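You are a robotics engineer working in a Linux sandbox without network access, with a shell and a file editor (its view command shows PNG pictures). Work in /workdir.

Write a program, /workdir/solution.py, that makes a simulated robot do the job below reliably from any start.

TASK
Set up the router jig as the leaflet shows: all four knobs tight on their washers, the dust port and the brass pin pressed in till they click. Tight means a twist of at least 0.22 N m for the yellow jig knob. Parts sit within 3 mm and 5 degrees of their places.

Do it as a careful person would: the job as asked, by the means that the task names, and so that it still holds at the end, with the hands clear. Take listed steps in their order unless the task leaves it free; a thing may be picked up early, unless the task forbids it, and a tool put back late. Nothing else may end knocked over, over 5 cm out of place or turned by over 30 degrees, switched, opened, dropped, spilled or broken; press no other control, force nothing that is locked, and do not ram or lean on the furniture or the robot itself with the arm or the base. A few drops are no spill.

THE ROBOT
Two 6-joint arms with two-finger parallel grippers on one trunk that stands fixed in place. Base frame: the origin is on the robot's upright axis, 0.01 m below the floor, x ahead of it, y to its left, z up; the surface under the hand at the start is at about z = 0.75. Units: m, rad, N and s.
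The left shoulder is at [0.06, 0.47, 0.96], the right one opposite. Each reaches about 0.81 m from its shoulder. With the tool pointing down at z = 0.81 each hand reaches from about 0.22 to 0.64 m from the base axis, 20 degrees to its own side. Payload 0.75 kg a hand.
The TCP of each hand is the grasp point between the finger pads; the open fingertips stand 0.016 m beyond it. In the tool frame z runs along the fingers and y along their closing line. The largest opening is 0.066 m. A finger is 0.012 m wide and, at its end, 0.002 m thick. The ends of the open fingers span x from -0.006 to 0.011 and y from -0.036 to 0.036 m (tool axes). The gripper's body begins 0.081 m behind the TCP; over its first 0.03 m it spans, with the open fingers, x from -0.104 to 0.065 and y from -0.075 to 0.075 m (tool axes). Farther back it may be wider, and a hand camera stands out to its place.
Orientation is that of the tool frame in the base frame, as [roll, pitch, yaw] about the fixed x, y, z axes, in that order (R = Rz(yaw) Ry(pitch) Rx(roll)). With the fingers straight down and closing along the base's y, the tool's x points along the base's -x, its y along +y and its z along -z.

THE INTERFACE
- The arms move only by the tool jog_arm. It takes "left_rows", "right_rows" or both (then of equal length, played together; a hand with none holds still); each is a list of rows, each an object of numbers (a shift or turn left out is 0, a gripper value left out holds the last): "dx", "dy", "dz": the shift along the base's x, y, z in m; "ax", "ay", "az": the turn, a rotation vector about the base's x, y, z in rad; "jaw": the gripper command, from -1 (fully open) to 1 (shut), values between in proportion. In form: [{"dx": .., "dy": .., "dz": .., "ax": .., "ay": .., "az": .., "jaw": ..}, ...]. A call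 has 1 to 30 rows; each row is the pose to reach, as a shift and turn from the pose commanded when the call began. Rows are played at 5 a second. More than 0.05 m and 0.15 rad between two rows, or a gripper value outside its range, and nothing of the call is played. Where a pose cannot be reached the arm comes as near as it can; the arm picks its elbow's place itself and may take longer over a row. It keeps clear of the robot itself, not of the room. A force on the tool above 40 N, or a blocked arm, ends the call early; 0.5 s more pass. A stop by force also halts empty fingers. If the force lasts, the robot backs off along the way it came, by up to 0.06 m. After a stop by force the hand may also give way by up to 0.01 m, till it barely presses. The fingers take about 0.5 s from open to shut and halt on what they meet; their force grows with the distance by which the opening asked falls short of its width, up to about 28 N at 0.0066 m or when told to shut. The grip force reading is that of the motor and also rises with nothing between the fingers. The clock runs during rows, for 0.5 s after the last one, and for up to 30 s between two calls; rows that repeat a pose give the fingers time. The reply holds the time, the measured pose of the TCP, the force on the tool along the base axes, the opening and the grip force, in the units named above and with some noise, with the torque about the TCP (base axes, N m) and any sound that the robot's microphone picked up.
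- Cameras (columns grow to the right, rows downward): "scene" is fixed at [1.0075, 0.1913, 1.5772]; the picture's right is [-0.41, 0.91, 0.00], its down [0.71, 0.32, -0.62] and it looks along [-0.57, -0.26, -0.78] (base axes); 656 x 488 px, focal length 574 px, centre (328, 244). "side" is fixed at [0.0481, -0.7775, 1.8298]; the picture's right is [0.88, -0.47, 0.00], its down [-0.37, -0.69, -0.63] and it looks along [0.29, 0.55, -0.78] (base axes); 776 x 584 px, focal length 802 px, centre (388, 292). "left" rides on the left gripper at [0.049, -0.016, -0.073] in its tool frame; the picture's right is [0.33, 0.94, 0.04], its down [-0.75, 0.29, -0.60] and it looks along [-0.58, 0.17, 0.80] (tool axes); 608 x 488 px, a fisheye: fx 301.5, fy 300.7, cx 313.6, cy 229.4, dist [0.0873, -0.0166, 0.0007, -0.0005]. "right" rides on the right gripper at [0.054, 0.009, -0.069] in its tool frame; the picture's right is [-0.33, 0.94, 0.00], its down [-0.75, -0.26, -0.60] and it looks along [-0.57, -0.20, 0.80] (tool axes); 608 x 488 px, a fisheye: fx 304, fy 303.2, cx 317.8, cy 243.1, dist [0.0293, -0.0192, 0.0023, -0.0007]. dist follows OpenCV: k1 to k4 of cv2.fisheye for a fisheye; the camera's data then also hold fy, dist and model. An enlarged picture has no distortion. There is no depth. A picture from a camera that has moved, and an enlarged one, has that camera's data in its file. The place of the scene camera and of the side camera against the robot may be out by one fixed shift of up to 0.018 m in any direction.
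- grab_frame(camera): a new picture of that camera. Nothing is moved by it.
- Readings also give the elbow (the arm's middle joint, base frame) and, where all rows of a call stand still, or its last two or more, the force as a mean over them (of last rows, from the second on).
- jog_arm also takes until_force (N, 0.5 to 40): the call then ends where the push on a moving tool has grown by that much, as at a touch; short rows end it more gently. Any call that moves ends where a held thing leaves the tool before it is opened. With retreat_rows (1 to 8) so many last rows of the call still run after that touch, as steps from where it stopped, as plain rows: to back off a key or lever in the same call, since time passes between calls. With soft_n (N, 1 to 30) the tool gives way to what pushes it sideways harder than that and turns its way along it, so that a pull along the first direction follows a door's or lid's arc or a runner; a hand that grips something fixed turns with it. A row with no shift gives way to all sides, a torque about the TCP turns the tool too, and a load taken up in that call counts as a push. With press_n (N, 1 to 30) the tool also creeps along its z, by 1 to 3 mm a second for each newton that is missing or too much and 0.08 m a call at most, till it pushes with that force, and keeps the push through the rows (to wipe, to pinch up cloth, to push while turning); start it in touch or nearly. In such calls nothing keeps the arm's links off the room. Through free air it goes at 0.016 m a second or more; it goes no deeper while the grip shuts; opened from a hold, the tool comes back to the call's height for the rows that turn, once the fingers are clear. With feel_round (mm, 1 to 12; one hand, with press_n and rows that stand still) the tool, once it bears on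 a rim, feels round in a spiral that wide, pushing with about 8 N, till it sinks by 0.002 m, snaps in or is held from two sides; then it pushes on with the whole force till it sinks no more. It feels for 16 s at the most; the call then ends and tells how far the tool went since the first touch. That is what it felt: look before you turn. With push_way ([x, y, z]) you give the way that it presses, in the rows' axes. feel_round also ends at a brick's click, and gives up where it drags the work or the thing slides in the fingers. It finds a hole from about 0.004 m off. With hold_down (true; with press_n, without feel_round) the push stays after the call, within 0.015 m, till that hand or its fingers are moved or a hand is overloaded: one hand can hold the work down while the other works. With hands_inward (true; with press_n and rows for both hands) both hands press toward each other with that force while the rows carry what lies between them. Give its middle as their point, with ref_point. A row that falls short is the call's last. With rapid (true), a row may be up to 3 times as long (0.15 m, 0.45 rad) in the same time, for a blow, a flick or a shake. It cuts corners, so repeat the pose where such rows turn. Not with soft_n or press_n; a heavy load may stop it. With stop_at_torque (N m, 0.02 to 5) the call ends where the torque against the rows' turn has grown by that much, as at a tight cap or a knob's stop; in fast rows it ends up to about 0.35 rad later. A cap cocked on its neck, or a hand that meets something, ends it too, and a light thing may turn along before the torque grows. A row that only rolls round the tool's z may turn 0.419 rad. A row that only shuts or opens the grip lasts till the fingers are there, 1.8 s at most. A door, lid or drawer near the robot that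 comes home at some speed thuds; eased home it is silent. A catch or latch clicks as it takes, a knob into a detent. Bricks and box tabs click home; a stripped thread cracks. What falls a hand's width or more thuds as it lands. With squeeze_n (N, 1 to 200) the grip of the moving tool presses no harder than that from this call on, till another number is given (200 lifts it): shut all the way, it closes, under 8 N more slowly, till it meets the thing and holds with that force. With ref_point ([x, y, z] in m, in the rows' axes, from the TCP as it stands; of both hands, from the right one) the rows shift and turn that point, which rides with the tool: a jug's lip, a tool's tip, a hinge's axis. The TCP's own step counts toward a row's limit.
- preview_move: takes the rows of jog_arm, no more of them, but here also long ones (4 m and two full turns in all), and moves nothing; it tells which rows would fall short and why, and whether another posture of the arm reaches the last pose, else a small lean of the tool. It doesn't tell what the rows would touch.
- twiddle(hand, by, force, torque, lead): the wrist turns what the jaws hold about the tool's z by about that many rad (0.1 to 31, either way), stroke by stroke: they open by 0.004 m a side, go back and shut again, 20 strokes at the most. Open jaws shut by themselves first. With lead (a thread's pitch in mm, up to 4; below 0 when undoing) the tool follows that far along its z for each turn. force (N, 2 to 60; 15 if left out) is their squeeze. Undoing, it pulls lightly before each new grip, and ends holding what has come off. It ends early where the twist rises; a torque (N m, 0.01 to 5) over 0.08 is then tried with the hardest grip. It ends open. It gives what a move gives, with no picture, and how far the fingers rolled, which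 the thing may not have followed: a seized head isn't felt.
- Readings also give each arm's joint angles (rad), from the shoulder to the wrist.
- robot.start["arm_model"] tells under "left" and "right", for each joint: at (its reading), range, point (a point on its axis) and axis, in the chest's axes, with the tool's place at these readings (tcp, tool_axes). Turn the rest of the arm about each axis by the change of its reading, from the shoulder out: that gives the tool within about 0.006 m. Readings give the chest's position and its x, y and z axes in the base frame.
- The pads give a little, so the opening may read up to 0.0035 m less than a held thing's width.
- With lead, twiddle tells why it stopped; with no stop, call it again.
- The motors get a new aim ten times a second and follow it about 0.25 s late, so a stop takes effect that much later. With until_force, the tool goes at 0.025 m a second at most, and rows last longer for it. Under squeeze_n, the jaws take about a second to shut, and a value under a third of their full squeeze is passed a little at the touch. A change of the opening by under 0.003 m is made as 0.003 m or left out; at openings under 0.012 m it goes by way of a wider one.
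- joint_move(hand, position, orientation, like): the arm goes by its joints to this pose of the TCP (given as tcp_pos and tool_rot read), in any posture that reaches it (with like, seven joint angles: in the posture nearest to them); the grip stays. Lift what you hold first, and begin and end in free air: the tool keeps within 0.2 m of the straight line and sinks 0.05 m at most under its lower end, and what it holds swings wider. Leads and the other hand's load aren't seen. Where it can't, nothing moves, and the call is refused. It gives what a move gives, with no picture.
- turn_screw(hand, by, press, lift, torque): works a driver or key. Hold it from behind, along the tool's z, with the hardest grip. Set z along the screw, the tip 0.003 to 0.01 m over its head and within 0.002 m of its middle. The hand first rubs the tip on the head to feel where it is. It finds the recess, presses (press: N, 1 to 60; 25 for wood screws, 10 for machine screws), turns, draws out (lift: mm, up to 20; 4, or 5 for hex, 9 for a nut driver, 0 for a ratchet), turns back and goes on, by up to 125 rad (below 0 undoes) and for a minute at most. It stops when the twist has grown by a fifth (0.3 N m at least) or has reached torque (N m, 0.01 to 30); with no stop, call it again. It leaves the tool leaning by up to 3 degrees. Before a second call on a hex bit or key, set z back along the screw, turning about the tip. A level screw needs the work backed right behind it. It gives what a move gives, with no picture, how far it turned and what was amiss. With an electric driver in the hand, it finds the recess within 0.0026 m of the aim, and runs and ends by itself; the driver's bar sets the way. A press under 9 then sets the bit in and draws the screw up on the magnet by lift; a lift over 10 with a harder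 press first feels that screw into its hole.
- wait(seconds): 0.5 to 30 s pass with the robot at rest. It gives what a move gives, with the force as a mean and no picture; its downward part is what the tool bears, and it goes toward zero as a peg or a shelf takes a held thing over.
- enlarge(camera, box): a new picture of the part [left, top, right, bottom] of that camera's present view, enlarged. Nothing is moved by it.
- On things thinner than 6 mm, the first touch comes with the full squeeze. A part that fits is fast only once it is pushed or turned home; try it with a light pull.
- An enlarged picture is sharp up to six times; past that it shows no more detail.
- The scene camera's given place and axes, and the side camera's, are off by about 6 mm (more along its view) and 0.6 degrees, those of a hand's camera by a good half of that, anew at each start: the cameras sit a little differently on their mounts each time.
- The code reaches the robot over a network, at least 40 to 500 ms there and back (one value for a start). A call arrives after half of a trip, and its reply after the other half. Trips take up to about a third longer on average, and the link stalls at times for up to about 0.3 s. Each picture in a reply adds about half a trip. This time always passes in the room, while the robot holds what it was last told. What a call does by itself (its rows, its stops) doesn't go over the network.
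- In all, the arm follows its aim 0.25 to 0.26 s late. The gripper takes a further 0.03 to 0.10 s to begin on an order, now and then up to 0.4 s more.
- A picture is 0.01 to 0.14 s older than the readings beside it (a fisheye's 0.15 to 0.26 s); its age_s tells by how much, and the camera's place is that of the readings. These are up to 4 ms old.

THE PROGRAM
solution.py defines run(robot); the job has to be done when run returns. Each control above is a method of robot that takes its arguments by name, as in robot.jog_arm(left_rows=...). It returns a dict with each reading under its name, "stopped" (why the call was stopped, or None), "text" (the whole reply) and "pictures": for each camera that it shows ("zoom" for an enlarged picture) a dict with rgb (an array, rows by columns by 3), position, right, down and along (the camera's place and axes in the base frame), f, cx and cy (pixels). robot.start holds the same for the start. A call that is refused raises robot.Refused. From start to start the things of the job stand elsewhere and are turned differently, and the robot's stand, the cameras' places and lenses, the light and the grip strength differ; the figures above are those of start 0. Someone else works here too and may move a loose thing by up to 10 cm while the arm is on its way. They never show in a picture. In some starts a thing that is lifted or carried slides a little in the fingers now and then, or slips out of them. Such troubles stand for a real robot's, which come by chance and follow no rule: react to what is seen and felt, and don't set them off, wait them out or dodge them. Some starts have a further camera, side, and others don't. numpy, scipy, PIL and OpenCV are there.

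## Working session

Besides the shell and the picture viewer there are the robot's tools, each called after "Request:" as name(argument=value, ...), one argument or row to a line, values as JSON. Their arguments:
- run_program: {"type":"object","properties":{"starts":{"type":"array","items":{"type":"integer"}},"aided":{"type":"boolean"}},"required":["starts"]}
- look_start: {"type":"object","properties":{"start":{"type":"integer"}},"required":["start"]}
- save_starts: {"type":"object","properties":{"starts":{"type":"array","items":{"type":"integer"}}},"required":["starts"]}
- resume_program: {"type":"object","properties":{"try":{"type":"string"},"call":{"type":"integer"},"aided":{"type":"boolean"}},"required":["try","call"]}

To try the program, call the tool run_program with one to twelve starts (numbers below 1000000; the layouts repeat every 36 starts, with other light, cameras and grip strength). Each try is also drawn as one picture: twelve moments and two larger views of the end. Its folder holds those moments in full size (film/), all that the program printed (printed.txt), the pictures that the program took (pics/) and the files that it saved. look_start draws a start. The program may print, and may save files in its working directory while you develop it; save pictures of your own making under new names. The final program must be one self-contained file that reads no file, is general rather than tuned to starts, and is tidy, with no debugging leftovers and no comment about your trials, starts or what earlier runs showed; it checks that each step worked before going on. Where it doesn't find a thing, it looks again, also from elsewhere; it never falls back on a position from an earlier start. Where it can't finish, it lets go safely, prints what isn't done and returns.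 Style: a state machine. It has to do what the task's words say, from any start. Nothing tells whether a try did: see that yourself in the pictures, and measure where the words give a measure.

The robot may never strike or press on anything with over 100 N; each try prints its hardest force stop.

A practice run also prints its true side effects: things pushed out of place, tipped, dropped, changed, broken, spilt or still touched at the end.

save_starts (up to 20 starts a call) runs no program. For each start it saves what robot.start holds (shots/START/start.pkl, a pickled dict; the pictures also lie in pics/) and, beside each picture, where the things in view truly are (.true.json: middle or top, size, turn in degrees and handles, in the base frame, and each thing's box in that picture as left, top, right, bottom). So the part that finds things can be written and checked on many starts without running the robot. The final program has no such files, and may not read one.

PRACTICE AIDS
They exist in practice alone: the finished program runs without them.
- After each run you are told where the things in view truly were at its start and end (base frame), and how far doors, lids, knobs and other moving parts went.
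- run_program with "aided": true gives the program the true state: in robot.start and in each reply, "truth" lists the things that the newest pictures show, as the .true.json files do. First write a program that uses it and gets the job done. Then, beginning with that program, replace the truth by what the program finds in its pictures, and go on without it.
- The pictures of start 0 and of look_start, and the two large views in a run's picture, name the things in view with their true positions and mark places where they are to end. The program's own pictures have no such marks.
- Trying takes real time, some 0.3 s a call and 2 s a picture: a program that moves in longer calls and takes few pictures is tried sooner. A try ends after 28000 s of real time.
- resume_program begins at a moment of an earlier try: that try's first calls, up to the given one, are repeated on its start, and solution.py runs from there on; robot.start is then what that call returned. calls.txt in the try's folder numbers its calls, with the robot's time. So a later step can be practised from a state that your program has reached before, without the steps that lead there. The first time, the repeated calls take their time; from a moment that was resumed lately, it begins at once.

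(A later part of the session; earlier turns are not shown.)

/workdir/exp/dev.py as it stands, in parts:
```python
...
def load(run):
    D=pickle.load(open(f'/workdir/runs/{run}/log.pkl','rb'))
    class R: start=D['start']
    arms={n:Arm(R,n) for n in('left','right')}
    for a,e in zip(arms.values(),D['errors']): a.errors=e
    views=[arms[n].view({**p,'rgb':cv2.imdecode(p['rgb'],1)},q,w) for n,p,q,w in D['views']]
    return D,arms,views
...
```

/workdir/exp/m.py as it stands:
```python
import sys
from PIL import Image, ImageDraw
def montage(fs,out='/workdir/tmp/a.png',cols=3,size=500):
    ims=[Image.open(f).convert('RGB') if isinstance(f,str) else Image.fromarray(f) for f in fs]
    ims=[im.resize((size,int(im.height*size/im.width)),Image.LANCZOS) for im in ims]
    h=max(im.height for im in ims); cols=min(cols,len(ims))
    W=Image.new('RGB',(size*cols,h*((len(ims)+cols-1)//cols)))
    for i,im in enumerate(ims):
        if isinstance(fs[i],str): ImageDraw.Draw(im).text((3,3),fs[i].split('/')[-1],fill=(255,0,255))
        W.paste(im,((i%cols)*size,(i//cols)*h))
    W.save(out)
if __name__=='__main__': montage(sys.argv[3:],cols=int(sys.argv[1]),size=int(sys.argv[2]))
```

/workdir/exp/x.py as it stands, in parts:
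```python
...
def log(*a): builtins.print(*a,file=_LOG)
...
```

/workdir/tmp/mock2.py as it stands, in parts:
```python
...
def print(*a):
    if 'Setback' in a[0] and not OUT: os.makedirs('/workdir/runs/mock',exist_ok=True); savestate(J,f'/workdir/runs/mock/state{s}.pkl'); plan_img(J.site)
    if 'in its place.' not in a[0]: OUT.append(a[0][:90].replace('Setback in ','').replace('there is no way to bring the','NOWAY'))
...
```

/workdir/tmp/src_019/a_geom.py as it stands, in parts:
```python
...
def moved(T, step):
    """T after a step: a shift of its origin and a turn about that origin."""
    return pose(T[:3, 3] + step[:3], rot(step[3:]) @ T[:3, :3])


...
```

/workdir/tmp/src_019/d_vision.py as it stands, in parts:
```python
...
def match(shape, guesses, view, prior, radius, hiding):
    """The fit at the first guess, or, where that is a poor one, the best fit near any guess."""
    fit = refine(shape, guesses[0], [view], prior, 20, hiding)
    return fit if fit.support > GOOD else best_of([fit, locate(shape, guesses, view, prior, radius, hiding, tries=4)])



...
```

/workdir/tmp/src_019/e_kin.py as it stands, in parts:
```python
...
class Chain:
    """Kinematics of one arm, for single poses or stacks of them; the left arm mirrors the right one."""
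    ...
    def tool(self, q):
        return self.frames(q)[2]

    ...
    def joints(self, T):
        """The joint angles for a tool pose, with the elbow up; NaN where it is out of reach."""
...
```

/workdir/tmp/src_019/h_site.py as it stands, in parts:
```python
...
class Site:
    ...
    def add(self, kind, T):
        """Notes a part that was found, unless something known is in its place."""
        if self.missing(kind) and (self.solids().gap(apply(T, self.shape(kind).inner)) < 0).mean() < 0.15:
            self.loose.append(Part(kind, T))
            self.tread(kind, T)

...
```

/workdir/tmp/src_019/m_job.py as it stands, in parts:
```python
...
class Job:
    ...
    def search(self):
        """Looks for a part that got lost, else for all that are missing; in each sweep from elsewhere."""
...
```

```bash
cd /workdir && cat src/f_arm.py src/e_kin.py
```

```text
# ---------------------------------------------------------------- one arm

class Setback(Exception):
    """A step that did not come out as planned."""


def camera_pose(picture):
    u, _, vt = np.linalg.svd(np.c_[picture["right"], picture["down"], picture["along"]])
    return pose(picture["position"], u @ vt)


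class Arm:
    """Moves an arm to true poses, allowing for its joints' offsets and friction."""

    def __init__(self, robot, name):
        self.robot, self.name = robot, name
        start = robot.start
        self.chain = Chain(np.add(start["chest position"], start["arm_model"][name]["point"][1]))
        self.lens = start["pictures"][name]
        self.clicks = 0
        self.note(start)
        self.rated_mount = inv(self.chain.tool(self.reading)) @ camera_pose(self.lens)
        self.errors = np.zeros(12)
        self.aim, self.ways = None, np.zeros(6)
        self.opening = WIDEST

    def note(self, reply):
        self.reply = reply
        self.reading = np.delete(reply[self.name + "_joint angles"], 2)
        self.width = reply[self.name + "_grip_width"]
        self.twist = -self.chain.tool(self.reading)[:3, 2] @ reply[self.name + "_moment"]
        self.clicks += bool(re.search("heard:.*(snap|click)", reply["text"]))

    @property
    def offsets(self):
        return self.errors[:6]

    @property
    def mount(self):
        return moved(self.rated_mount, self.errors[6:])

    @property
    def tool(self):
        return self.chain.tool(self.reading + self.offsets)

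    @property
    def wound(self):
        """How far the last joint is turned clockwise, as seen along the tool."""
        return self.chain.side * self.reading[5]

    def joints(self, T):
        """The joint readings at which the tool truly is at T."""
        return self.chain.joints(T) - self.offsets

    def reaches(self, T, margin=0.0):
        q = self.joints(T)
        return ((q > LOWEST + margin) & (q < HIGHEST - margin)).all(-1)

    # ------------------------------------------------------------ moving

    def lag(self, q, ways):
        """How far the aim has to lead each joint when it turns these ways."""
        lever = norm((self.chain.tool(q)[:3, 3] - self.chain.shoulder)[:2])
        rising = np.array([2.5, 1 - 15 * lever, 2, 2.5, 3, 4]) * MM
        falling = np.array([-2.5, -10 - 65 * lever, -11.5, -2.5, -5.5, -2]) * MM
        return (rising + falling) / 2 + ways * (rising - falling) / 2

    def resume(self):
        """Gives the arm a known aim again, where it stands."""
        self.aim, self.ways = self.reading + self.lag(self.reading, 0), np.zeros(6)
        self.anchor()

    def anchor(self):
        """Gives the aim as a whole, since the robot's sum of many steps strays from it."""
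        T = self.chain.tool(self.aim)
        angles = Rotation.from_matrix(T[:3, :3]).as_euler("xyz")
        with contextlib.suppress(self.robot.Refused):
            self.note(self.robot.joint_move(hand=self.name, position=T[:3, 3].tolist(), orientation=angles.tolist(),
                                            like=np.insert(self.aim, 2, 0).tolist()))

    def jog(self, steps, opening=None, **options):
        """Plays steps from the present aim; tells whether all of them were played."""
        rows = [dict(zip(("dx", "dy", "dz", "ax", "ay", "az"), map(float, step))) for step in steps]
        if opening is not None:
            self.opening = float(np.clip(opening, 0, WIDEST))
            rows[0]["jaw"] = 1 - 2 * self.opening / WIDEST
        self.note(self.robot.jog_arm(**{self.name + "_rows": rows}, **options))
        whole = not self.reply["stopped"] and "out of reach" not in self.reply["text"]
        if "press_n" in options or not whole:
            self.aim = None
        return whole

    def play(self, aims, opening=None):
        rows, before = [], self.aim
        for aim in aims:
            step = step_between(self.chain.tool(before), self.chain.tool(aim))
            count = int(max(norm(step[:3]) / 0.044, norm(step[3:]) / 0.135)) + 1
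            rows += list(np.linspace(before, aim, count + 1)[1:])
            before = aim
        for batch in np.array_split(np.array(rows), (len(rows) + 21) // 22):
            origin = self.chain.tool(self.aim)
            if not self.jog([step_between(origin, T) for T in self.chain.tool(batch)], opening):
                raise Setback(f"the {self.name} arm's move ended early: {self.reply['stopped'] or 'out of reach'}")
            self.aim, opening = batch[-1], None

    def follow(self, path, opening=None):
        """Takes the joints through these readings."""
        if self.aim is None:
            self.resume()
        aims, before, ways = [], self.reading, self.ways
        idle = np.abs(np.array(path) - before).max(0) < 0.6 * ENCODER
        surplus = np.clip(self.aim - before - self.lag(before, ways), -0.008, 0.008)
        for q in path:
            now = np.where(idle | (q == before), ways, np.sign(q - before))
            surplus = np.where(now == ways, surplus * np.exp(-np.abs(q - before) / 0.3), 0)
            aims.append(np.where(idle, self.aim, q + self.lag(q, now) + surplus))
            before, ways = q, now
        self.play(aims + aims[-1:], opening)
        self.ways = ways

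    def line_to(self, goal, stride, least=0):
        """The joint readings along a straight line from here."""
        step = step_between(self.tool, goal)
        count = int(max(norm(step[:3]) / stride, norm(step[3:]) / 0.1, least)) + 1
        path = self.joints(np.array([moved(self.tool, step * k / count) for k in range(1, count + 1)]))
        if not ((path > LOWEST - RESERVE) & (path < HIGHEST + RESERVE)).all():
            raise Setback(f"the {self.name} arm can't follow a straight line there")
        return path

    def glide(self, goal, stride=0.012, opening=None):
        self.follow(self.line_to(goal, stride), opening)

    def wiggle(self, goal, radius):
        """Moves along a straight line while the wrist swings the tips in small circles."""
        path = self.line_to(goal, 1.1 * MM, 7)
        angles = np.arange(len(path) - 1) * np.pi / 2.5
        levers = WRIST * np.array([max(np.sin(self.reading[4]), 0.5), 1])
        path[:-1, 3:5] += np.c_[np.cos(angles), np.sin(angles)] * radius / levers
        self.follow(path)

    def ease(self, goal):
        """Wiggles up or down to the goal in short stages, never forcing; tells whether it got there."""
        start = self.tool
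        stages = int(abs((goal - start)[2, 3]) / 0.011) + 1
        for height in np.linspace((start - goal)[2, 3], 0, stages + 1)[1:]:
            for radius in (1.0 * MM, 2.2 * MM):
                self.wiggle(shifted(goal, EZ * height), radius)
                behind = ((self.tool - goal)[2, 3] - height) * np.sign((start - goal)[2, 3])
                if behind < 2.5 * MM:
                    break
            else:
                return False
        return True

    def trim(self, goal, point, tolerance=0.5 * MM, tries=3):
        """Brings a point of the tool to its goal, across the vertical by the wrist, which is finest."""
        for _ in range(tries):
            here = apply(self.tool, point)
            miss = np.r_[apply(goal, point) - here, step_between(self.tool, goal)[3:]]
            if norm(miss[:2]) < tolerance and abs(miss[2]) < 2 * tolerance and norm(miss[3:]) < 25 * tolerance:
                return
            J = self.chain.jacobian(self.reading + self.offsets, here)
            change = self.joints(goal) - self.reading
            if np.isnan(change).any():
                return
            change[:3] *= np.abs(change[:3]) > 1.6 * ENCODER
            weights = np.array([1, 1, 0.3, 0.03, 0.03, 0.1])
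            change[3:] += np.linalg.lstsq(J[:, 3:] * weights[:, None], (miss - J @ change) * weights, rcond=None)[0]
            self.follow([self.reading + change])

    def haul(self, tools):
        """Drags a load through these poses, leading it by as much as the joints give."""
        path = self.joints(tools)
        ways, strain = np.sign(path[-1] - self.reading), np.zeros(6)
        for k in range(len(path) + 4):
            q = path[min(k, len(path) - 1)]
            self.play([q + self.lag(q, ways) + strain] * 2)
            strain = np.clip(strain + 0.5 * (q - self.reading), -0.12, 0.12)
            if k >= len(path) - 1 and norm((self.tool - tools[-1])[:3, 3]) < 4 * MM:
                break
        self.relax()

    def sink(self, goal):
        """Lowers the tool toward the goal till something bears it; gives the height that is left."""
        for height in np.arange((self.tool - goal)[2, 3], 0, -7 * MM)[1:].tolist() + [0]:
            self.glide(shifted(goal, EZ * height), 3 * MM)
            if (self.tool - goal)[2, 3] > height + 5 * MM:
                break
        return (self.tool - goal)[2, 3]

    def push(self, line, point, force):
        """Presses straight down with a point of the tool, on the vertical through its place at the pose line."""
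        T = shifted(line, EZ * (apply(self.tool, point) - apply(line, point))[2])
        q = self.joints(T)
        torques = -force * self.chain.jacobian(q + self.offsets, apply(T, point))[2]
        self.play([q + self.lag(q, self.ways) + torques / STIFFNESS] * 2)

    def relax(self):
        """Stops pushing on whatever the tool touches."""
        if self.aim is None:
            self.resume()
        self.play([self.reading + self.lag(self.reading, 0)])
        self.ways = np.zeros(6)

    def roll(self, angle, pace, **options):
        """Turns the last joint alone, clockwise as seen along the tool; tells whether it went all the way."""
        if self.aim is None:
            self.resume()
        angles = np.linspace(0, angle, int(abs(angle) / pace) + 2)[1:]
        if not self.jog(np.outer(angles, np.r_[0, 0, 0, self.chain.tool(self.aim)[:3, 2]]), **options):
            return False
        self.aim[5] += self.chain.side * angle
        return True

    def grip(self, opening):
        if not self.jog(np.zeros((2, 6)), opening):
            self.jog(np.zeros((2, 6)), opening)

    # ------------------------------------------------------------ looking

    def pixels(self, points):
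        """Where points in the camera's frame fall in its fisheye picture."""
        lens, across = self.lens, lengths(points[..., :2]) + 1e-9
        angle = np.arctan2(across, points[..., 2])
        bent = angle * np.polyval(np.r_[lens["dist"][::-1], 1], np.minimum(angle, 1.3) ** 2)
        return points[..., :2] * (bent / across)[..., None] * [lens["f"], lens["fy"]] + [lens["cx"], lens["cy"]]

    @property
    def field(self):
        """The corners of the part of the picture that is used."""
        return np.array([[self.lens["cx"] - 240, 0], [self.lens["cx"] + 240, self.lens["cy"] + 170]])

    def look(self, points=None, pad=0.0):
        """An undistorted picture of these points and the room within pad of them, or of everything."""
        low, high = self.field
        if points is not None:
            seen = apply(inv(self.tool @ self.mount), points)
            spots, border = self.pixels(seen), 6 + pad / lengths(seen).min() * self.lens["f"]
            middle, half = (spots.max(0) + spots.min(0)) / 2, np.maximum(np.ptp(spots, axis=0) / 2 + border, 40)
            low, high = np.clip(middle - half, low, high - 60), np.clip(middle + half, low + 60, high)
        reply = self.robot.enlarge(camera=self.name, box=[int(v) for v in (*low, *high)])
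        return self.view(reply["pictures"]["zoom"], self.reading, self.width)

    def view(self, picture, reading, width):
        tool = self.chain.tool(reading + self.offsets)
        view = View(picture, tool @ self.mount, finger_shape(width).solids.at(tool, 0.7 * MM))
        view.source = self, picture, reading, width
        return view


class Calibration:
    """Finds the joints' offsets, the cameras' mounts and the jig's size from pictures of the base."""

    def __init__(self, arms):
        self.arms = arms
        self.scale = 0.96
        self.sightings = {arm: [] for arm in arms}
        self.mounts = {}
        self.place = None

    def see_fingers(self, arm, views):
        views = [View(view.source[1], arm.rated_mount) for view in views]
        shape, prior = finger_shape(WIDEST), doubt(3 * MM, 0.004)
        starts = [locate(shape, [np.eye(4)], view, prior, 9 * MM).T for view in views]
        fit = best_of([refine(shape, T, views, prior, 7, anchor=np.eye(4)) for T in starts])
        if fit.support > 0.4:
            self.mounts[arm] = inv(fit.T) @ arm.rated_mount

    def see_base(self, view, guess):
        shape, prior = shape_of(BASE, self.scale), doubt(0.02, 0.1)
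        fit = refine(shape, locate(shape, [guess], view, prior, 0.05).T, [view], prior, 12)
        arm, _, reading, _ = view.source
        self.place = np.r_[guess[:3, 3], heading(guess[:, 0])]
        if fit.support > 0.7:
            seen = inv(view.T) @ fit.T
            self.sightings[arm].append((reading, seen[:3, 3] / self.scale, seen[:3, :3]))

    def solve(self):
        """Sets the arms' errors and the scale, and gives the base's pose."""
        if min(map(len, self.sightings.values())) < 5:
            raise Setback("too few pictures show the base clearly")
        spreads = np.r_[np.full(6, 0.05), np.full(3, 3.5 * MM), np.full(3, 0.006)]
        groups = [[np.array(column) for column in zip(*self.sightings[arm])] for arm in self.arms]

        def misses(x):
            scale, place = x[0], x[1:5]
            out = [[(scale - 0.96) / 0.04]]
            for arm, errors, (readings, positions, rotations) in zip(self.arms, x[5:].reshape(2, -1), groups):
                mount = moved(arm.rated_mount, errors[6:])
                out.append(errors / spreads)
                if arm in self.mounts:
                    tips = [pose(-PAD_CENTRE) @ M for M in (mount, self.mounts[arm])]
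                    out.append(step_between(np.eye(4), tips[0] @ inv(tips[1])) / np.repeat([0.25 * MM, 0.005], 3))
                seen = arm.chain.tool(readings + errors[:6]) @ mount @ pose(positions * scale, rotations)
                turns = seen[:, :3, :3] @ spin(EZ, -place[3])
                turns = (turns - np.swapaxes(turns, 1, 2))[:, [2, 0, 1], [1, 2, 0]] / 2
                out += [(seen[:, :3, 3] - place[:3]).ravel() / (0.5 * MM), turns.ravel() / 0.003]
            return np.concatenate(out)

        x = np.concatenate([[self.scale], self.place] + [arm.errors for arm in self.arms])
        x = least_squares(misses, x, loss="soft_l1", f_scale=2.5, x_scale=0.01, max_nfev=40).x
        x = least_squares(misses, x, loss="cauchy", f_scale=2.5, x_scale=0.01, max_nfev=20).x
        if np.median(np.abs(misses(x))) > 3:
            raise Setback("the pictures of the base don't agree")
        for arm, errors in zip(self.arms, x[5:].reshape(2, -1)):
            arm.errors = errors
        self.scale = float(x[0])
        return flat(x[1:4], x[4])



# ---------------------------------------------------------------- arm kinematics

UPPER, CRANK, FOREARM, WRIST = 0.3, 0.05955, 0.3, 0.1997
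LOWEST = np.array([-2.0, -1.6, 0.36, -2.6, 0.25, -2.9])
HIGHEST = np.array([2.0, 1.2, 2.9, 2.6, 2.08, 2.9])
RESERVE = np.array([0.09, 0.03, 0.1, 0.09, 0.09, 0.09])
STIFFNESS = np.array([120.0, 207, 230, 70, 65, 20])
ENCODER = 2 * np.pi / 4096
DOWN = np.diag([-1.0, 1.0, -1.0])


class Chain:
    """Kinematics of one arm, for single poses or stacks of them; the left arm mirrors the right one."""

    def __init__(self, shoulder):
        self.shoulder = np.array(shoulder, float)
        self.side = 1.0 if shoulder[1] < 0 else -1.0

    def frames(self, q):
        """The joints' points and axes, and the pose of the tool."""
        s, q = self.side, np.moveaxis(q, -1, 0)
        turn = spin(EZ, s * q[0])
        elbow = self.shoulder + turn @ spin(EY, q[1]) @ np.array([CRANK, 0, UPPER])
        fore = turn @ spin(EY, q[1] + q[2] - np.pi / 2) @ spin(EX, s * q[3])
        wrist = elbow + fore[..., 0] * FOREARM
        hand = fore @ spin(EY, q[4]) @ spin(EX, s * q[5])
        points = [self.shoulder, self.shoulder, elbow, wrist, wrist, wrist]
        axes = [s * EZ, turn[..., 1], turn[..., 1], s * fore[..., 0], fore[..., 1], s * hand[..., 0]]
        return points, axes, pose(wrist + hand[..., 0] * WRIST, hand @ spin(EY, np.pi / 2))

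    def tool(self, q):
        return self.frames(q)[2]

    def jacobian(self, q, point):
        points, axes, _ = self.frames(q)
        return np.r_[np.cross(axes, point - np.array(points)).T, np.transpose(axes)]

    def joints(self, T):
        """The joint angles for a tool pose, with the elbow up; NaN where it is out of reach."""
        s, link, crank = self.side, np.hypot(UPPER, CRANK), np.arctan2(CRANK, UPPER)
        x, y, z = np.moveaxis(T[..., :3, 3] - T[..., :3, 2] * WRIST - self.shoulder, -1, 0)
        bend = (x * x + y * y + z * z - link ** 2 - FOREARM ** 2) / (2 * link * FOREARM)
        bend = np.arccos(np.where(np.abs(bend) <= 1, bend, np.nan))
        yaw = np.arctan2(y, x)
        pitch = np.arctan2(np.hypot(x, y), z) - np.arctan2(FOREARM * np.sin(bend), link + FOREARM * np.cos(bend))
        M = spin(EY, np.pi / 2 - pitch - bend) @ spin(EZ, -yaw) @ T[..., :3, :3] @ spin(EY, -np.pi / 2)
        roll, twist = np.arctan2(M[..., 1, 0], -M[..., 2, 0]), np.arctan2(M[..., 0, 1], M[..., 0, 2])
        nod = np.arccos(np.clip(M[..., 0, 0], -1, 1))
        return np.stack([s * yaw, pitch - crank, bend + crank, s * roll, nod, s * twist], -1)
```

```bash
cd /workdir && sed -n '/^class Hands/,$p' src/l_hands.py
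```

```text
class Hands(Eyes):
    """What the arms can do on the site."""

    def go(self, goal, opening=None):
        load = apply(inv(self.grasp), self.site.shape(self.part.kind).points) if self.part else None
        travel(self.arm, goal, self.site.relief(without=[self.part]), load, opening)

    def rise(self, height=HOVER):
        self.arm.glide(raised(self.arm, self.arm.tool, height), 7 * MM)

    def lower_to(self, goal):
        arm = self.arm
        arm.glide(shifted(goal, EZ * 12 * MM))
        arm.trim(shifted(goal, EZ * 12 * MM), PAD_CENTRE, 1.0 * MM, 3)
        arm.glide(goal, 4 * MM)
        arm.trim(goal, PAD_CENTRE, 0.8 * MM, 4)

    def approach(self, part, move):
        """Goes over the part and looks at it; gives how it has to be moved from the plan to where it is seen."""
        self.use(move.arm)
        self.go(raised(move.arm, move.T @ move.grasp, HOVER), move.opening)
        T = self.see(part)
        if T is None:
            self.site.lose(part)
            raise Setback(f"the {part.kind.name} is not where it was")
        change, part.T = T @ inv(part.T), self.site.grounded(part.kind, T, T[:3, 3] + EZ, [part])[0]
        return change

    def take(self, part, move, change):
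        arm = self.arm
        self.lower_to(change @ move.T @ move.grasp)
        arm.grip(0)
        if not -5.5 * MM < arm.width - move.width < 7 * MM:
            arm.grip(move.opening)
            raise Setback(f"the fingers missed the {part.kind.name}")
        self.part, self.grasp, self.planned_grasp = part, inv(change @ move.T) @ arm.tool, move.grasp
        self.lift()
        self.see_held()

    def lift(self):
        """Raises the held part clear of all that is around it, and gently off a stud that it is on."""
        points = apply(self.held_pose, self.site.shape(self.part.kind).points)
        height = self.site.relief([self.part]).height(points, 2).max() - points[:, 2].min()
        top = self.arm.tool[2, 3] + max(HOVER, height + 0.012)
        if height > 0 and self.site.is_on_guide(self.part.kind, self.held_pose):
            self.arm.ease(shifted(self.arm.tool, EZ * height))
        self.rise(top - self.arm.tool[2, 3])

    def release(self, opening):
        part, self.part.T = self.part, self.held_pose
        self.arm.grip(opening)
        self.part = None
        return part

    def put(self, T, opening, hover=0.02):
        """Sets the held part down on the board."""
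        self.go(raised(self.arm, T @ self.grasp, hover))
        if self.arm.sink(shifted(T @ self.grasp, -EZ * 2 * MM)) > 0.04:
            raise Setback(f"something is under the {self.part.kind.name}")
        self.arm.relax()
        part = self.release(opening)
        part.T = shifted(T, (part.T - T)[:3, 3] * [1, 1, 0])
        if abs(tilt_of(T) - tilt_of(part.kind.lies[0])) > 8 * DEG:
            self.site.lose(part)
        self.rise()

    def insert(self, seat, goal):
        """Brings the held part onto its guide, and down it as far as it slides."""
        arm, site = self.arm, self.site
        on_base, depth = inv(site.base) @ goal, seat.depth * site.unit
        tip = EZ * site.shape(seat.kind).corners[:, 2].min()

        def over(height, aside=0):
            return shifted(self.base @ on_base @ self.grasp, EZ * height + aside)

        self.go(raised(arm, goal @ self.grasp, depth + 0.018))
        self.see_held()
        self.see_base()
        for attempt in range(8):
            aside = level(2.4 * attempt) * (attempt > 1) * (0.7 + 0.15 * attempt) * MM
            arm.glide(over(depth + (7 if attempt else 11) * MM), 4 * MM)
            self.gauge(seat)
            arm.trim(over(depth + 3.5 * MM, aside), apply(inv(self.grasp), tip), 0.6 * MM, 8)
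            arm.ease(over(depth - 6 * MM, aside))
            offset = self.gauge(seat)
            if offset[2] < depth - 2.8 * MM and norm(offset[:2]) < 3.5 * MM:
                break
        else:
            raise Setback(f"the {seat.kind.name} doesn't go onto its place")
        if seat.kind in (FENCE, COMB, WASHER):
            with contextlib.suppress(Setback):
                self.slide_down(seat, over)

    def slide_down(self, seat, over):
        """Eases the held part down its stud; where it catches, lifts, levels and centres it and goes on."""
        arm, axis, aside = self.arm, self.arm.tool[:3, 2], np.zeros(3)

        def aim(height):
            T = over(height, aside)
            return T if arm.reaches(T, -RESERVE / 2) and angle_between(T[:3, 2], axis) < 0.12 else pose(T[:3, 3], arm.tool[:3, :3])

        for _ in range(7):
            arm.ease(aim(-1.5 * MM))
            height = self.gauge(seat)[2]
            if height < (4.5 if seat.kind is WASHER else 1.5) * MM:
                return
            arm.glide(aim(height + 4 * MM), 2 * MM)
            aside = 0.5 * aside - self.base[:3, :2] @ self.gauge(seat)[:2].clip(-MM, MM)
            arm.trim(aim(height + 3 * MM), PAD_CENTRE, 0.7 * MM, 2)

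    def press(self, seat):
        """Presses a part that stands in its hole till it clicks: a solid one on its top, a tube in a pinch."""
        height, width = np.array(seat.kind.crown) * self.site.unit
        opening = max(0.04, width + 0.018)
        spot = apply(self.site.goal(seat), EZ * (height + 6 * MM))
        arm, goal, point = pressing(self.site, self.arms, seat, spot, opening if width else 4 * MM)
        self.use(arm)
        self.go(raised(arm, goal, 0.026 if width else 0.018), opening)
        T = self.standing(seat)
        if width:
            self.lower_to(shifted(goal, apply(T, EZ * height) - apply(goal, point)))
            arm.grip(0)
            if abs(arm.width - width) > 5 * MM:
                raise Setback(f"the fingers missed the {seat.kind.name}")
            for _ in range(3):
                if self.push_home(self.straighten(seat, point), point):
                    break
            arm.grip(opening)
        else:
            line = shifted(goal, apply(self.upright(seat, T), EZ * height) - apply(goal, point))
            arm.glide(shifted(line, EZ * 5 * MM), 3 * MM, 4 * MM)
            arm.trim(shifted(line, EZ * 4 * MM), point, 0.7 * MM, 8)
            arm.glide(line, 2 * MM)
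            self.push_home(line, point)
        arm.glide(raised(arm, arm.tool, max(goal[2, 3] + 0.018 - arm.tool[2, 3], 0.02)), 4 * MM)
        arm.grip(opening)

    def standing(self, seat):
        T = self.inspect(seat)
        if T is None:
            raise Setback(f"the {seat.kind.name} doesn't show on its place")
        return T

    def upright(self, seat, T):
        """The pose at the height of T that is straight over the seat."""
        spot = apply(self.base, np.array(seat.spot) * self.site.unit + self.offset(seat, T) * EZ)
        return pose(spot, rot_between(T[:3, 2], EZ) @ T[:3, :3])

    def straighten(self, seat, point):
        """Sets the pinched part upright in its hole; gives the tool's pose for that."""
        for _ in range(3):
            T = self.standing(seat)
            line = self.upright(seat, T) @ inv(T) @ self.arm.tool
            if tilt_of(T) < 0.035:
                break
            self.arm.trim(line, point, 0.5 * MM, 4)
        return line

    def push_home(self, line, point):
        """Presses harder and harder along the vertical, unless the tips stray from it; tells whether it clicked."""
        arm, spot = self.arm, apply(line, point)
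        clicks, since, bias = arm.clicks, 0, np.zeros(3)
        with contextlib.suppress(Setback):
            for force in np.repeat(PUSHES, 2):
                drift = (apply(arm.tool, point) - spot) * [1, 1, 0]
                if since > 3 or norm(drift) > 6 * MM or norm(bias) > 16 * MM:
                    break
                bias, since = bias - 0.7 * drift, since + (arm.clicks > clicks)
                arm.push(shifted(line, bias - 0.5 * drift), point, force)
        arm.relax()
        return arm.clicks > clicks

    def regrip(self, seat):
        """Takes the knob on its stud with the wrist wound back; gives how far it is from its washer."""
        arm = self.arm
        grasp = pinches(EZ * 11 * self.site.unit, np.eye(3), [0.0], on_axis=True)[0]
        arm.roll(LOWEST[5] + 0.5 - arm.wound, 0.4)
        T = self.standing(seat)
        tools = alike(flat(apply(T, EZ * 0.012) - EZ * 0.012, heading(T[:, 0])), 6) @ grasp
        wound = arm.chain.side * arm.joints(tools)[:, 5]
        goal = tools[np.where(wound > LOWEST[5], wound, np.inf).argmin()]
        arm.glide(goal, 4 * MM)
        arm.anchor()
        arm.trim(goal, PAD_CENTRE * [0, 1, 1], 0.6 * MM, 6)
        arm.grip(0)
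        if not -4 * MM < arm.width - KNOB.grips[0].width * self.site.unit < 2 * MM:
            raise Setback("the fingers missed the knob")
        return self.offset(seat, T)[2]

    def stroke(self, gap):
        """Turns the gripped knob as far as the wrist goes, slowly near the washer; tells whether it got tight."""
        arm = self.arm
        arm.glide(shifted(arm.tool, -EZ * 2 * MM))
        free, running = (gap - 1.3 * MM) / LEAD * 2 * np.pi, True
        while running and arm.wound < HIGHEST[5] - 0.3:
            angle, pace, growth = (free, 0.25, TIGHT) if free > 1 else (2.0, 0.07, SNUG)
            angle = min(angle, HIGHEST[5] - 0.2 - arm.wound)
            running, free = arm.roll(angle, pace, stop_at_torque=growth) and arm.twist < SNUG, free - angle
        return not running and self.tighten()

    def tighten(self):
        """Turns on in small steps till the knob bears the full twist, or the base gives way to nearly that."""
        arm, twists = self.arm, []
        while len(twists) < 24 and arm.wound < HIGHEST[5] + 0.1:
            arm.roll(0.005 + 0.05 * max(TIGHT - arm.twist, 0), 0.01)
            twists.append(arm.twist)
            if sum(twist > TIGHT for twist in twists) > 1 or sum(twist > 0.8 * TIGHT for twist in twists) > 8:
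                arm.relax()
                return True
        arm.relax()
        return False

    def nudge(self, arm, tools):
        """Pushes with the shut fingers through these poses."""
        self.use(arm)
        self.go(raised(arm, tools[0], HOVER), 4 * MM)
        self.lower_to(tools[0])
        arm.follow(arm.joints(np.r_[tools, tools[-2:-4:-1]]))
        self.rise()

    def pull(self, arm, tools):
        """Draws the base along by a stud."""
        self.use(arm)
        on_base = inv(self.site.base) @ tools
        self.go(raised(arm, tools[0], 0.045), 0.025)
        self.see_base()
        self.lower_to(self.base @ on_base[0])
        arm.grip(0)
        if not 3 * MM < arm.width < 12 * MM:
            raise Setback("the fingers missed the stud")
        grasp = inv(self.site.base) @ arm.tool
        arm.haul(self.site.base @ on_base[1:] @ inv(on_base[0]) @ grasp)
        self.site.set_base(arm.tool @ inv(grasp))
        arm.grip(0.025)
        self.rise(0.045)
        self.find_base_again()
```

```bash
cd /workdir/runs/019_start34 && python3 /workdir/exp/m.py 4 480 see038.jpg see039.jpg see040.jpg see041.jpg see042.jpg see043.jpg see044.jpg see046.jpg 2>&1 | tail -1; ls /workdir/tmp/a.png -la
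```

```text
-rw-r--r-- 1 agent agent 2072067 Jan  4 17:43 /workdir/tmp/a.png
```

View /workdir/tmp/a.png

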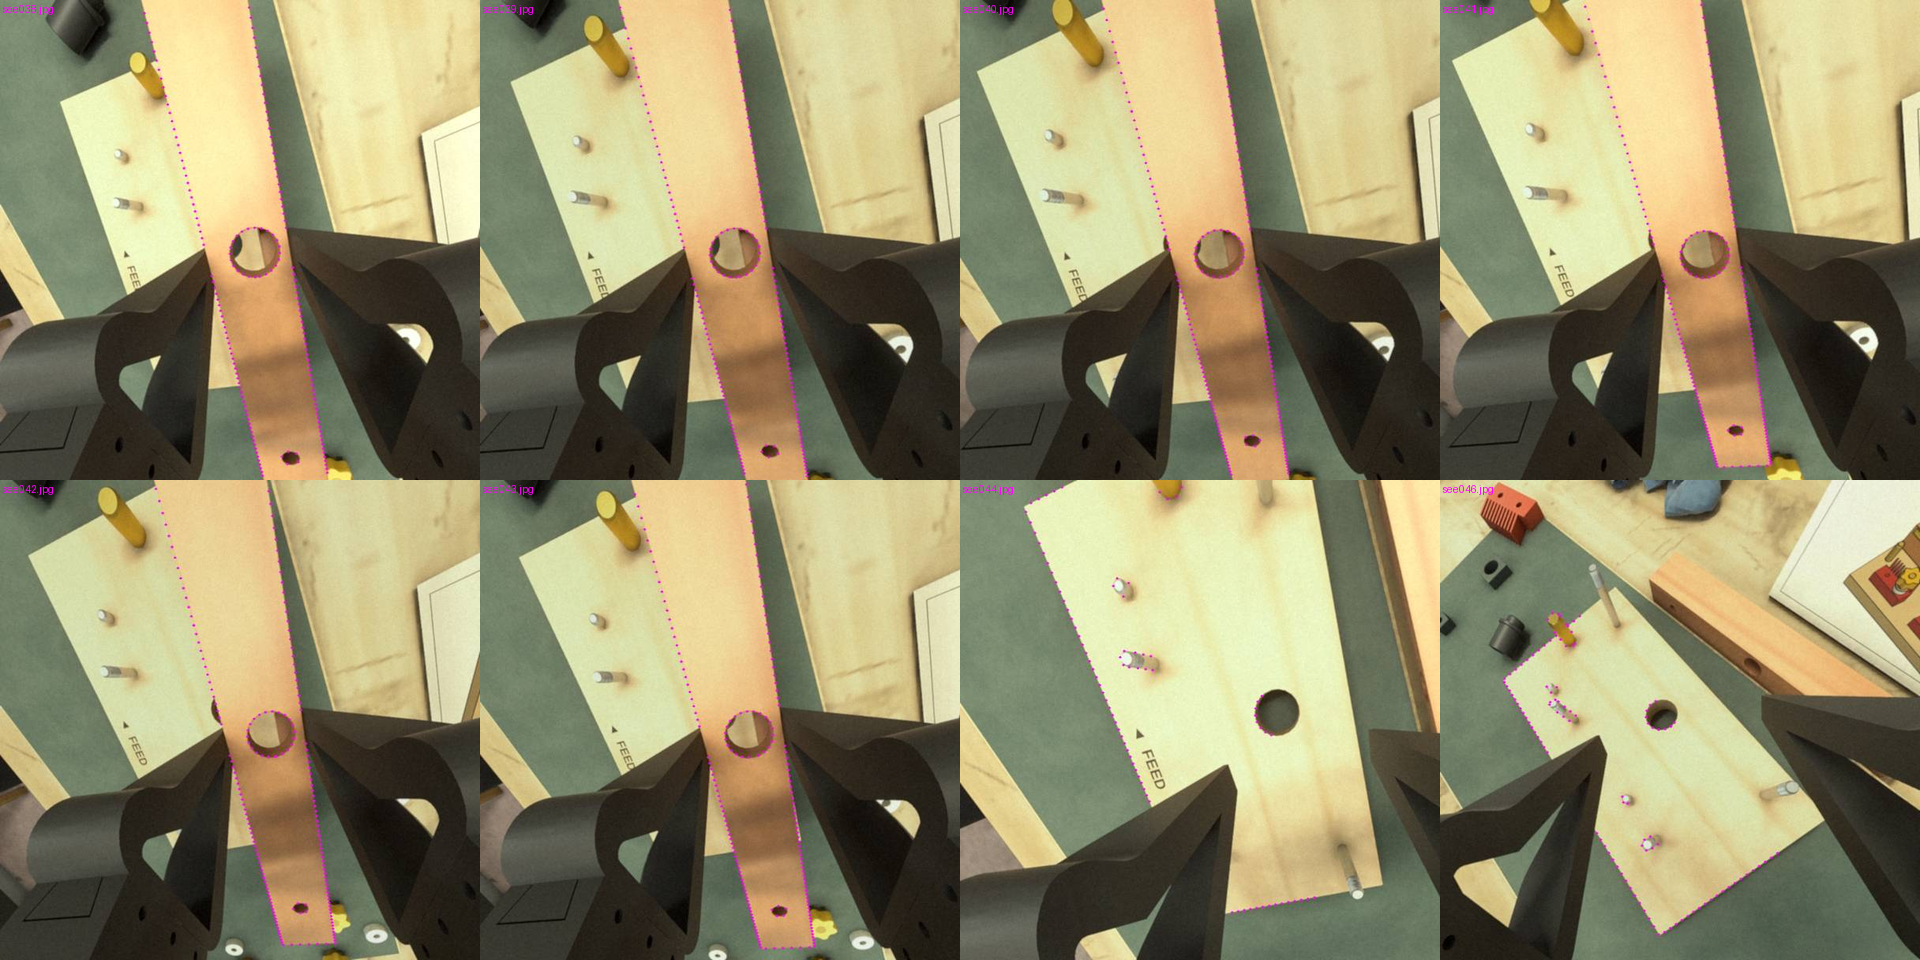

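```bash
cd /workdir && cat > tmp/c2.py <<'EOF'
exec(open('/workdir/exp/dev.py').read())
run,a,b=sys.argv[1],int(sys.argv[2]),int(sys.argv[3])
L=pickle.load(open(f'/workdir/runs/{run}/log.pkl','rb'))
st=L['start']
for c in L['calls']:
    if a<=c[0]<=b:
        n=c[1]; ch=Chain(np.add(st["chest position"], st["arm_model"][n]["point"][1]))
        aim=ch.joints(moved(ch.tool(c[2]),c[3])) if c[2] is not None else np.zeros(6)
        print(c[0],n[0],'aim',(aim*1e3).round().astype(int),'aim-q',((aim-c[4])*1e3).round().astype(int),'xyz',(ch.tool(c[4])[:3,3]*1e3).round(1),'aimz',(ch.tool(aim)[2,3]*1e3).round(1),'F',c[5],' '.join(c[9])[:80])
EOF
python3 tmp/c2.py 019_start34 268 292; python3 tmp/c2.py 019_start9 371 386
```

```text
268 r aim [ 539  925  697  303 1308 2152] aim-q [ -2 -59   6   3  -6   2] xyz [ 555.6 -105.6  856.3] aimz 891.1 F [8.6, 5.5, -4.1] 
269 r aim [ 539  917  702  304 1308 2146] aim-q [ -2 -64   9   6  -6  -4] xyz [ 555.6 -106.   857.4] aimz 894.5 F [16.2, 8.9, -3.2] 
270 r aim [ 539  917  702  307 1319 2146] aim-q [ -2 -52 -12   3   7  -3] xyz [ 552.5 -106.6  858.2] aimz 894.2 F [14.0, 8.6, -3.7] 
271 r aim [ 539  966  684  299 1320 2146] aim-q [ -2  -4 -26   1   6  -3] xyz [ 553.4 -107.3  858.5] aimz 869.3 F [-13.9, -7.6, -0.2] 
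272 r aim [ 539  971  676  304 1320 2146] aim-q [ -2 -10 -17   6   2  -3] xyz [ 554.9 -106.3  857.3] aimz 869.3 F [-13.0, -7.3, -1.3] 
273 r aim [ 539  925  676  307 1310 2146] aim-q [ -2 -51 -22   5  -1   3] xyz [ 555.3 -105.4  859.1] aimz 898.5 F [9.3, 5.9, -4.5] 
274 r aim [ 544  973  716  299 1283 2145] aim-q [  1 -13  -1   4  -3   0] xyz [ 555.1 -106.   847. ] aimz 855.5 F [1.6, 0.3, 1.3] 
276 r aim [ 553 1011  660  269 1302 2168] aim-q [  3  -8  -5  -2 -10   4] xyz [ 556.9 -104.6  841.9] aimz 849.0 F [-17.8, -13.1, 0.9] 
277 r aim [ 555 1015  673  264 1302 2168] aim-q [ 5 -8  1 -5 -9  6] xyz [ 555.5 -105.9  837.1] aimz 841.9 F [-4.1, -4.2, 7.5] 
278 r aim [ 557 1024  687  272 1279 2156] aim-q [  9   5  10   1 -25  -5] xyz [ 556.7 -106.3  838.2] aimz 832.9 F [0.9, -3.3, 14.9] 
279 r aim [ 561 1031  695  272 1288 2153] aim-q [11 19  0  1  0 -1] xyz [ 556.  -105.6  837. ] aimz 825.1 F [-7.0, -8.0, 16.4] 
281 r aim [ 573 1055  572  225 1381 2199] aim-q [11 -8 -9  2  4  2] xyz [ 557.  -105.7  838.3] aimz 846.0 F [-13.5, -11.2, 1.2] 
283 r aim [ 586 1112  442  180 1486 2240] aim-q [  1 -14 -10  -3   8   6] xyz [ 551.5 -100.9  837.3] aimz 849.2 F [-12.4, -8.8, -3.5] 
284 r aim [ 573 1069  442  179 1471 2231] aim-q [-12 -57  46  -3 -30 -19] xyz [556.6 -97.7 854.7] aimz 875.6 F [-14.6, -6.7, -3.5] 
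285 r aim [ 566 1064  438  179 1494 2226] aim-q [  2 -36  -2  -3   7  -3] xyz [ 562.2 -109.6  856.9] aimz 879.5 F [15.7, 8.9, 2.7] 
286 r aim [ 578 1112  425  179 1486 2239] aim-q [ 9  2  4 -3 -5  0] xyz [ 561.8 -106.2  856.8] aimz 854.5 F [-0.9, -3.2, 12.3] 
288 r aim [ 591 1046  437  177 1483 2252] aim-q [  6 -45 -24  -1  13   4] xyz [555.2 -99.7 856. ] aimz 891.3 F [1.9, 1.3, -5.1] 
290 r aim [ 573 1128  349  177 1533 2253] aim-q [ -5  11 -56   1  22   5] xyz [ 557.6 -103.6  857. ] aimz 868.0 F [-13.2, -8.6, -1.8] 
291 r aim [ 573 1135  342  173 1537 2256] aim-q [ -6   2 -30  -3  10   6] xyz [ 558.1 -102.5  857.3] aimz 865.3 F [-12.8, -8.4, 0.4] 
292 r aim [ 573 1135  342  173 1537 2256] aim-q [-6 -6 -4 -2 -8  6] xyz [ 558.3 -102.6  860.3] aimz 865.3 F [-0.9, -0.4, 1.2] 
371 l aim [ 786 1004  630    4 1236   19] aim-q [ -1 -21   7   1 -12   3] xyz [508.1  20.  848. ] aimz 859.3 F [-13.7, 12.6, -0.9] 
372 l aim [ 786  962  642    9 1222   12] aim-q [ -1 -54   0   4  -1  -4] xyz [509.   18.5 848.3] aimz 883.1 F [13.8, -13.3, -0.5] 
373 l aim [ 786  959  624   10 1237   10] aim-q [ -1 -52 -15   1   5   3] xyz [508.1  18.4 852.1] aimz 890.7 F [-2.7, 2.4, -5.2] 
374 l aim [ 786  959  624   10 1237   10] aim-q [ -1 -52 -10   1   1   3] xyz [508.3  18.1 853.7] aimz 890.7 F [7.6, -9.0, -1.1] 
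377 l aim [ 780 1011  540   20 1309    1] aim-q [ -2 -24  13  -1 -14  -1] xyz [510.7  16.9 871.5] aimz 882.8 F [-13.4, 13.0, -1.4] 
378 l aim [ 781  980  543   20 1338    2] aim-q [ -1 -57  19  -1  -8   0] xyz [507.8  19.7 870.1] aimz 900.4 F [10.8, -11.2, -0.2] 
379 l aim [ 781 1029  481   19 1372    2] aim-q [ -1  -4 -23   0   9   0] xyz [508.7  19.4 878.8] aimz 889.3 F [-12.3, 12.8, -1.4] 
380 l aim [ 782 1037  436   19 1409    4] aim-q [  0   2 -37   0  16   2] xyz [508.4  19.7 886.9] aimz 897.9 F [-12.2, 13.5, -2.3] 
381 l aim [ 782 1082  350   19 1471    5] aim-q [  0 -12  -8   0   1   3] xyz [508.3  19.8 885.5] aimz 896.0 F [-9.8, 9.7, -1.0] 
382 l aim [ 783 1118  281   19 1503    6] aim-q [  1   6 -47   0  21   4] xyz [509.   19.  883.7] aimz 894.8 F [-9.1, 10.4, -0.9] 
383 l aim [ 784 1120  306   18 1491    6] aim-q [  4 -28  23  -1 -20   4] xyz [508.7  21.  874.9] aimz 885.5 F [-5.4, 7.4, 0.3] 
384 l aim [ 784 1120  306   18 1491    6] aim-q [  4 -27  27   1 -22   3] xyz [509.2  21.1 876.8] aimz 885.5 F [-3.4, 3.8, 0.7] 
385 l aim [ 784  883  574   18 1432    5] aim-q [  2 -59  15   1 -11   2] xyz [495.   33.5 913.4] aimz 944.8 F [15.3, -15.3, 1.8] 
386 l aim [ 656  548 1032  345 1590  830] aim-q [ -5 -45  -1   5   5   4] xyz [416.7 108.5 971.1] aimz 994.5 F [8.6, -6.6, 0.5] 
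```

```bash
cd /workdir && cat > exp/seq.py <<'EOF'
"exp/seq.py KIND runs... : heights(tilt) while inserting"
import sys,re,glob
kind=sys.argv[1]
for r in sys.argv[2:]:
  for d in sorted(glob.glob(f'/workdir/runs/{r}_start*')):
    on=False; out=[]
    for l in open(d+'/log.txt'):
        if re.match(r'[A-Z]+ ',l):
            if on and out: print(d.split('/')[-1][:3],d.split('start')[-1],' '.join(out))
            on=l.startswith('CARRY '+kind); out=[]
        elif on and 'dest True' in l: out.append('L'+l.split('lean ')[1].split()[0]+':')
        elif on and 'offset' in l:
            v=[float(x) for x in re.search(r'\[(.*?)\]',l)[1].split()]; out.append(f"{v[2]:.0f}({l.split('tilt ')[1].split()[0]})")
EOF
python3 exp/seq.py fence 018 019; python3 exp/seq.py comb 019 | awk 'NF>6'
```

```text
018 10 L29: 66(8) 51(16) 0(4)
018 12 L6: 67(6) 45(27) -0(6)
018 13 L10: 67(6) 52(9) 38(45) 38(42) -0(5)
018 15 L24: 72(10) 52(10) -0(6)
018 16 L29: 69(11) 46(11) 0(9)
018 17 L25: 62(7) 49(8) -0(7)
018 19 L25: 61(20) 53(68) 0(1)
018 20 L20: 73(4) 57(2) 0(2)
018 22 L1: 68(5) 46(14) 1(2)
018 23 L20: 68(7) 51(68) 0(11)
018 25 L6: 68(4) 48(1) -0(1)
018 27 L20: 70(10) 50(1) 0(4)
019 14 L19: 70(6) 47(25) 39(46) 39(44) 0(7)
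019 24 L20: 67(5) 53(60) 45(5) 46(5) 0(3)
019 28 L15: 69(5) 51(36) -0(6)
019 29 L15: 66(13) 51(22) -0(4)
019 30 L0: 69(3) 53(6) 44(4) 44(4) 0(1)
019 31 L20: 66(8) 51(79) 0(3)
019 32 L25: 69(2) 48(4) 0(14)
019 33 L20: 74(3) 47(14) -0(9)
019 34 L20: 70(2) 47(28) 38(47) 38(47) 56(22) 56(22)
019 35 L5: 65(13) 46(8) 1(7)
019 8 L24: 60(11) 48(4) -0(2)
019 9 L26: 70(3) 48(3) 0(7)
019 24 L0: 49(7) 34(6) 23(67) 24(6) 23(10) 23(5) -0(3)
019 28 L10: 49(4) 28(8) 24(16) 21(10) 23(20) 20(9) 23(16) 23(7) -0(10)
019 29 L20: 47(7) 31(4) 22(92) 21(3) -1(5)
019 31 L10: 47(9) 31(7) 22(78) 22(1) -0(2)
019 33 L5: 51(6) 33(2) 24(80) 23(6) 24(59) 24(60) 24(94) 25(96) 24(88) 25(96) 24(97) 27(100) 24(98) 27(96) 24(98) 26(97)
019 34 L15: 46(4) 36(8) 39(12) 31(3) 0(3)
019 35 L40: 48(9) 34(8) 24(9) 25(6) 0(3)
019 8 L15: 51(7) 27(4) 23(16) 20(9) -0(3)
019 9 L1: 50(6) 33(2) 23(49) 20(2) 0(4)
```

```bash
cd /workdir && cat > tmp/j3.py <<'EOF'
import sys,re,glob,pickle,numpy as np,collections
R=collections.defaultdict(list)
for r in sys.argv[1:]:
  for d in sorted(glob.glob(f'/workdir/runs/{r}_start*')):
    C={c[0]:c for c in pickle.load(open(d+'/log.pkl','rb'))['calls']}
    for l in open(d+'/log.txt'):
        m=re.match(r'([A-Z]+) (.*) call=',l)
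        if m: st=m[1]+' '+m[2]; first=True
        elif l.startswith('    trim') and first:
            first=False; k=int(l.split()[-1])
            while k not in C: k-=1
            R[st].append(C[k][4][2])
for k,v in R.items(): print(k,len(v),np.sort(v)[:14].round(2).tolist())
EOF
python3 tmp/j3.py 018 019; grep -n "PUSHES =\|HOVER =\|^TIGHT\|^SNUG" src/*.py; grep -n "move ended early" -B12 -A12 runs/019_start35/log.txt | cut -c1-420
```

```text
TAKE brass pin 51 [0.87, 0.94, 1.01, 1.11, 1.12, 1.14, 1.14, 1.19, 1.21, 1.24, 1.24, 1.29, 1.35, 1.35]
CARRY brass pin 24 [0.71, 0.75, 1.05, 1.12, 1.19, 1.31, 1.36, 1.39, 1.39, 1.41, 1.45, 1.47, 1.48, 1.52]
PRESS brass pin 24 [0.61, 0.66, 0.68, 0.68, 0.7, 0.7, 0.7, 0.72, 0.73, 0.76, 0.77, 0.79, 0.81, 0.82]
TAKE fence 31 [0.56, 0.66, 0.87, 0.99, 1.01, 1.03, 1.03, 1.08, 1.11, 1.14, 1.14, 1.16, 1.2, 1.21]
CARRY fence 24 [0.54, 0.54, 0.56, 0.56, 0.6, 0.62, 0.64, 0.64, 0.64, 0.66, 0.67, 0.67, 0.68, 0.68]
PULL dust port 1 [1.01]
TAKE dust port 36 [0.67, 0.78, 0.85, 0.97, 0.99, 1.09, 1.12, 1.13, 1.18, 1.23, 1.3, 1.35, 1.45, 1.52]
CARRY dust port 23 [0.73, 0.76, 0.79, 0.91, 0.91, 0.96, 1.0, 1.04, 1.05, 1.13, 1.21, 1.24, 1.24, 1.26]
PRESS dust port 25 [0.5, 0.56, 0.56, 0.6, 0.6, 0.61, 0.61, 0.62, 0.63, 0.64, 0.64, 0.65, 0.66, 0.67]
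TAKE comb 69 [0.7, 0.74, 0.78, 0.8, 0.83, 0.83, 0.87, 0.9, 0.9, 0.91, 0.95, 0.97, 0.97, 0.98]
CARRY comb 48 [0.58, 0.6, 0.66, 0.67, 0.67, 0.73, 0.74, 0.77, 0.78, 0.79, 0.8, 0.82, 0.84, 0.87]
TAKE washer 97 [0.68, 0.76, 0.78, 0.86, 0.88, 0.92, 0.93, 0.93, 1.0, 1.0, 1.05, 1.05, 1.07, 1.09]
CARRY washer 93 [0.39, 0.5, 0.54, 0.56, 0.62, 0.63, 0.65, 0.7, 0.7, 0.7, 0.72, 0.75, 0.75, 0.76]
TAKE knob 102 [0.5, 0.52, 0.63, 0.64, 0.66, 0.7, 0.79, 0.87, 0.87, 0.88, 0.92, 0.94, 0.95, 0.96]
CARRY knob 95 [0.62, 0.65, 0.66, 0.66, 0.67, 0.67, 0.68, 0.68, 0.68, 0.68, 0.69, 0.71, 0.72, 0.72]
TIGHTEN knob 93 [0.75, 0.77, 0.78, 0.78, 0.81, 0.83, 0.83, 0.85, 0.85, 0.86, 0.87, 0.87, 0.88, 0.89]
PULL brass pin 19 [0.68, 0.77, 0.77, 0.78, 0.81, 0.86, 0.9, 1.01, 1.02, 1.03, 1.03, 1.05, 1.09, 1.22]
PULL comb 40 [0.64, 0.66, 0.71, 0.71, 0.74, 0.76, 0.78, 0.81, 0.84, 0.84, 0.87, 0.88, 0.89, 0.91]
src/l_hands.py:243:HOVER = 0.03
src/l_hands.py:245:SNUG, TIGHT = 0.2, 0.44
src/l_hands.py:247:PUSHES = (3, 7, 11, 14, 17, 20, 23, 26, 29, 32, 35)
289-    mover from [ 510.5 -158.1   92.2] [((88, -38), [464.0, -184.0, 109.0])] []
290-PULL comb call=458 real=1043 cpu=151
291-   #59 jig sup=0.87/0.74 n=216 d=[1.6 1.8 0.7] [ 2.  1. -0.]
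292-    trim [-0.7 -0.1 -1.3] [2. 4. 3.] call 469
293-    jog470  q6=-1.16 w=7.4 g=31.9 F [15.1, 11.1, 0.0] M [-0.06, 0.26, 0.06] []
294-   #60 jig sup=0.90/0.87 n=353 d=[-0.9 -2.2  0. ] [ -0.   0. -18.]
295-    base now [ 466.1 -183.4  108. ]
296-CHOOSE comb call=482 real=1084 cpu=151
297-    plan comb seat left 2.8 at [479.4 394.3 730.5] lean 40 open 63
298-TAKE comb call=482 real=1084 cpu=151
299-   #61 comb sup=0.76/0.73 n=605 d=[-1.8  0.   0.5] [-9.  3.  2.]
300-    jog490  q6=0.76 w=65.9 g=0.1 F [-2.3, -2.2, 2.4] M [0.76, 0.14, 0.46] ['stopped in row 4 (left hand): the force on the tool passed its limit at 45 N (the readings are from after the stop); the commanded pose is now the measured one']
301:>> Setback in TAKE: the left arm's move ended early: stopped in row 4 (left hand): the force on the tool passed its limit at 45 N (the readings are from after the stop); the commanded pose is now the measured one
302-RECOVER comb call=490 real=1101 cpu=153
303-   #62 jig sup=0.91/0.88 n=412 d=[0.2 2.6 0.1] [ 1. -0.  2.]
304-CHOOSE comb call=499 real=1115 cpu=153
305-    plan comb seat left 2.6 at [427.7 119.1 740.7] lean 41 open 63
306-TAKE comb call=499 real=1115 cpu=153
307-   #63 comb sup=0.84/0.75 n=549 d=[-1.1  0.1 -1.6] [-10.  10.   4.]
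308-    trim [-0.6 -0.1  0.4] [ 2. -0.  1.] call 510
309-    jog511  q6=-1.13 w=51.4 g=32.3 F [-3.5, 6.8, 2.6] M [-0.17, 0.03, -0.13] []
310-   #64 comb sup=0.84/0.76 n=510 d=[-0.1 -0.1  0.7] [ 2. -8. -1.]
311-CARRY comb call=513 real=1137 cpu=154
312-    dest True [474.7 -88.1 763.7] lean 40 cam 0.6
313-   #65 comb sup=0.82/0.76 n=499 d=[-0.   0.   0.3] [ 4.  5. -2.]
```

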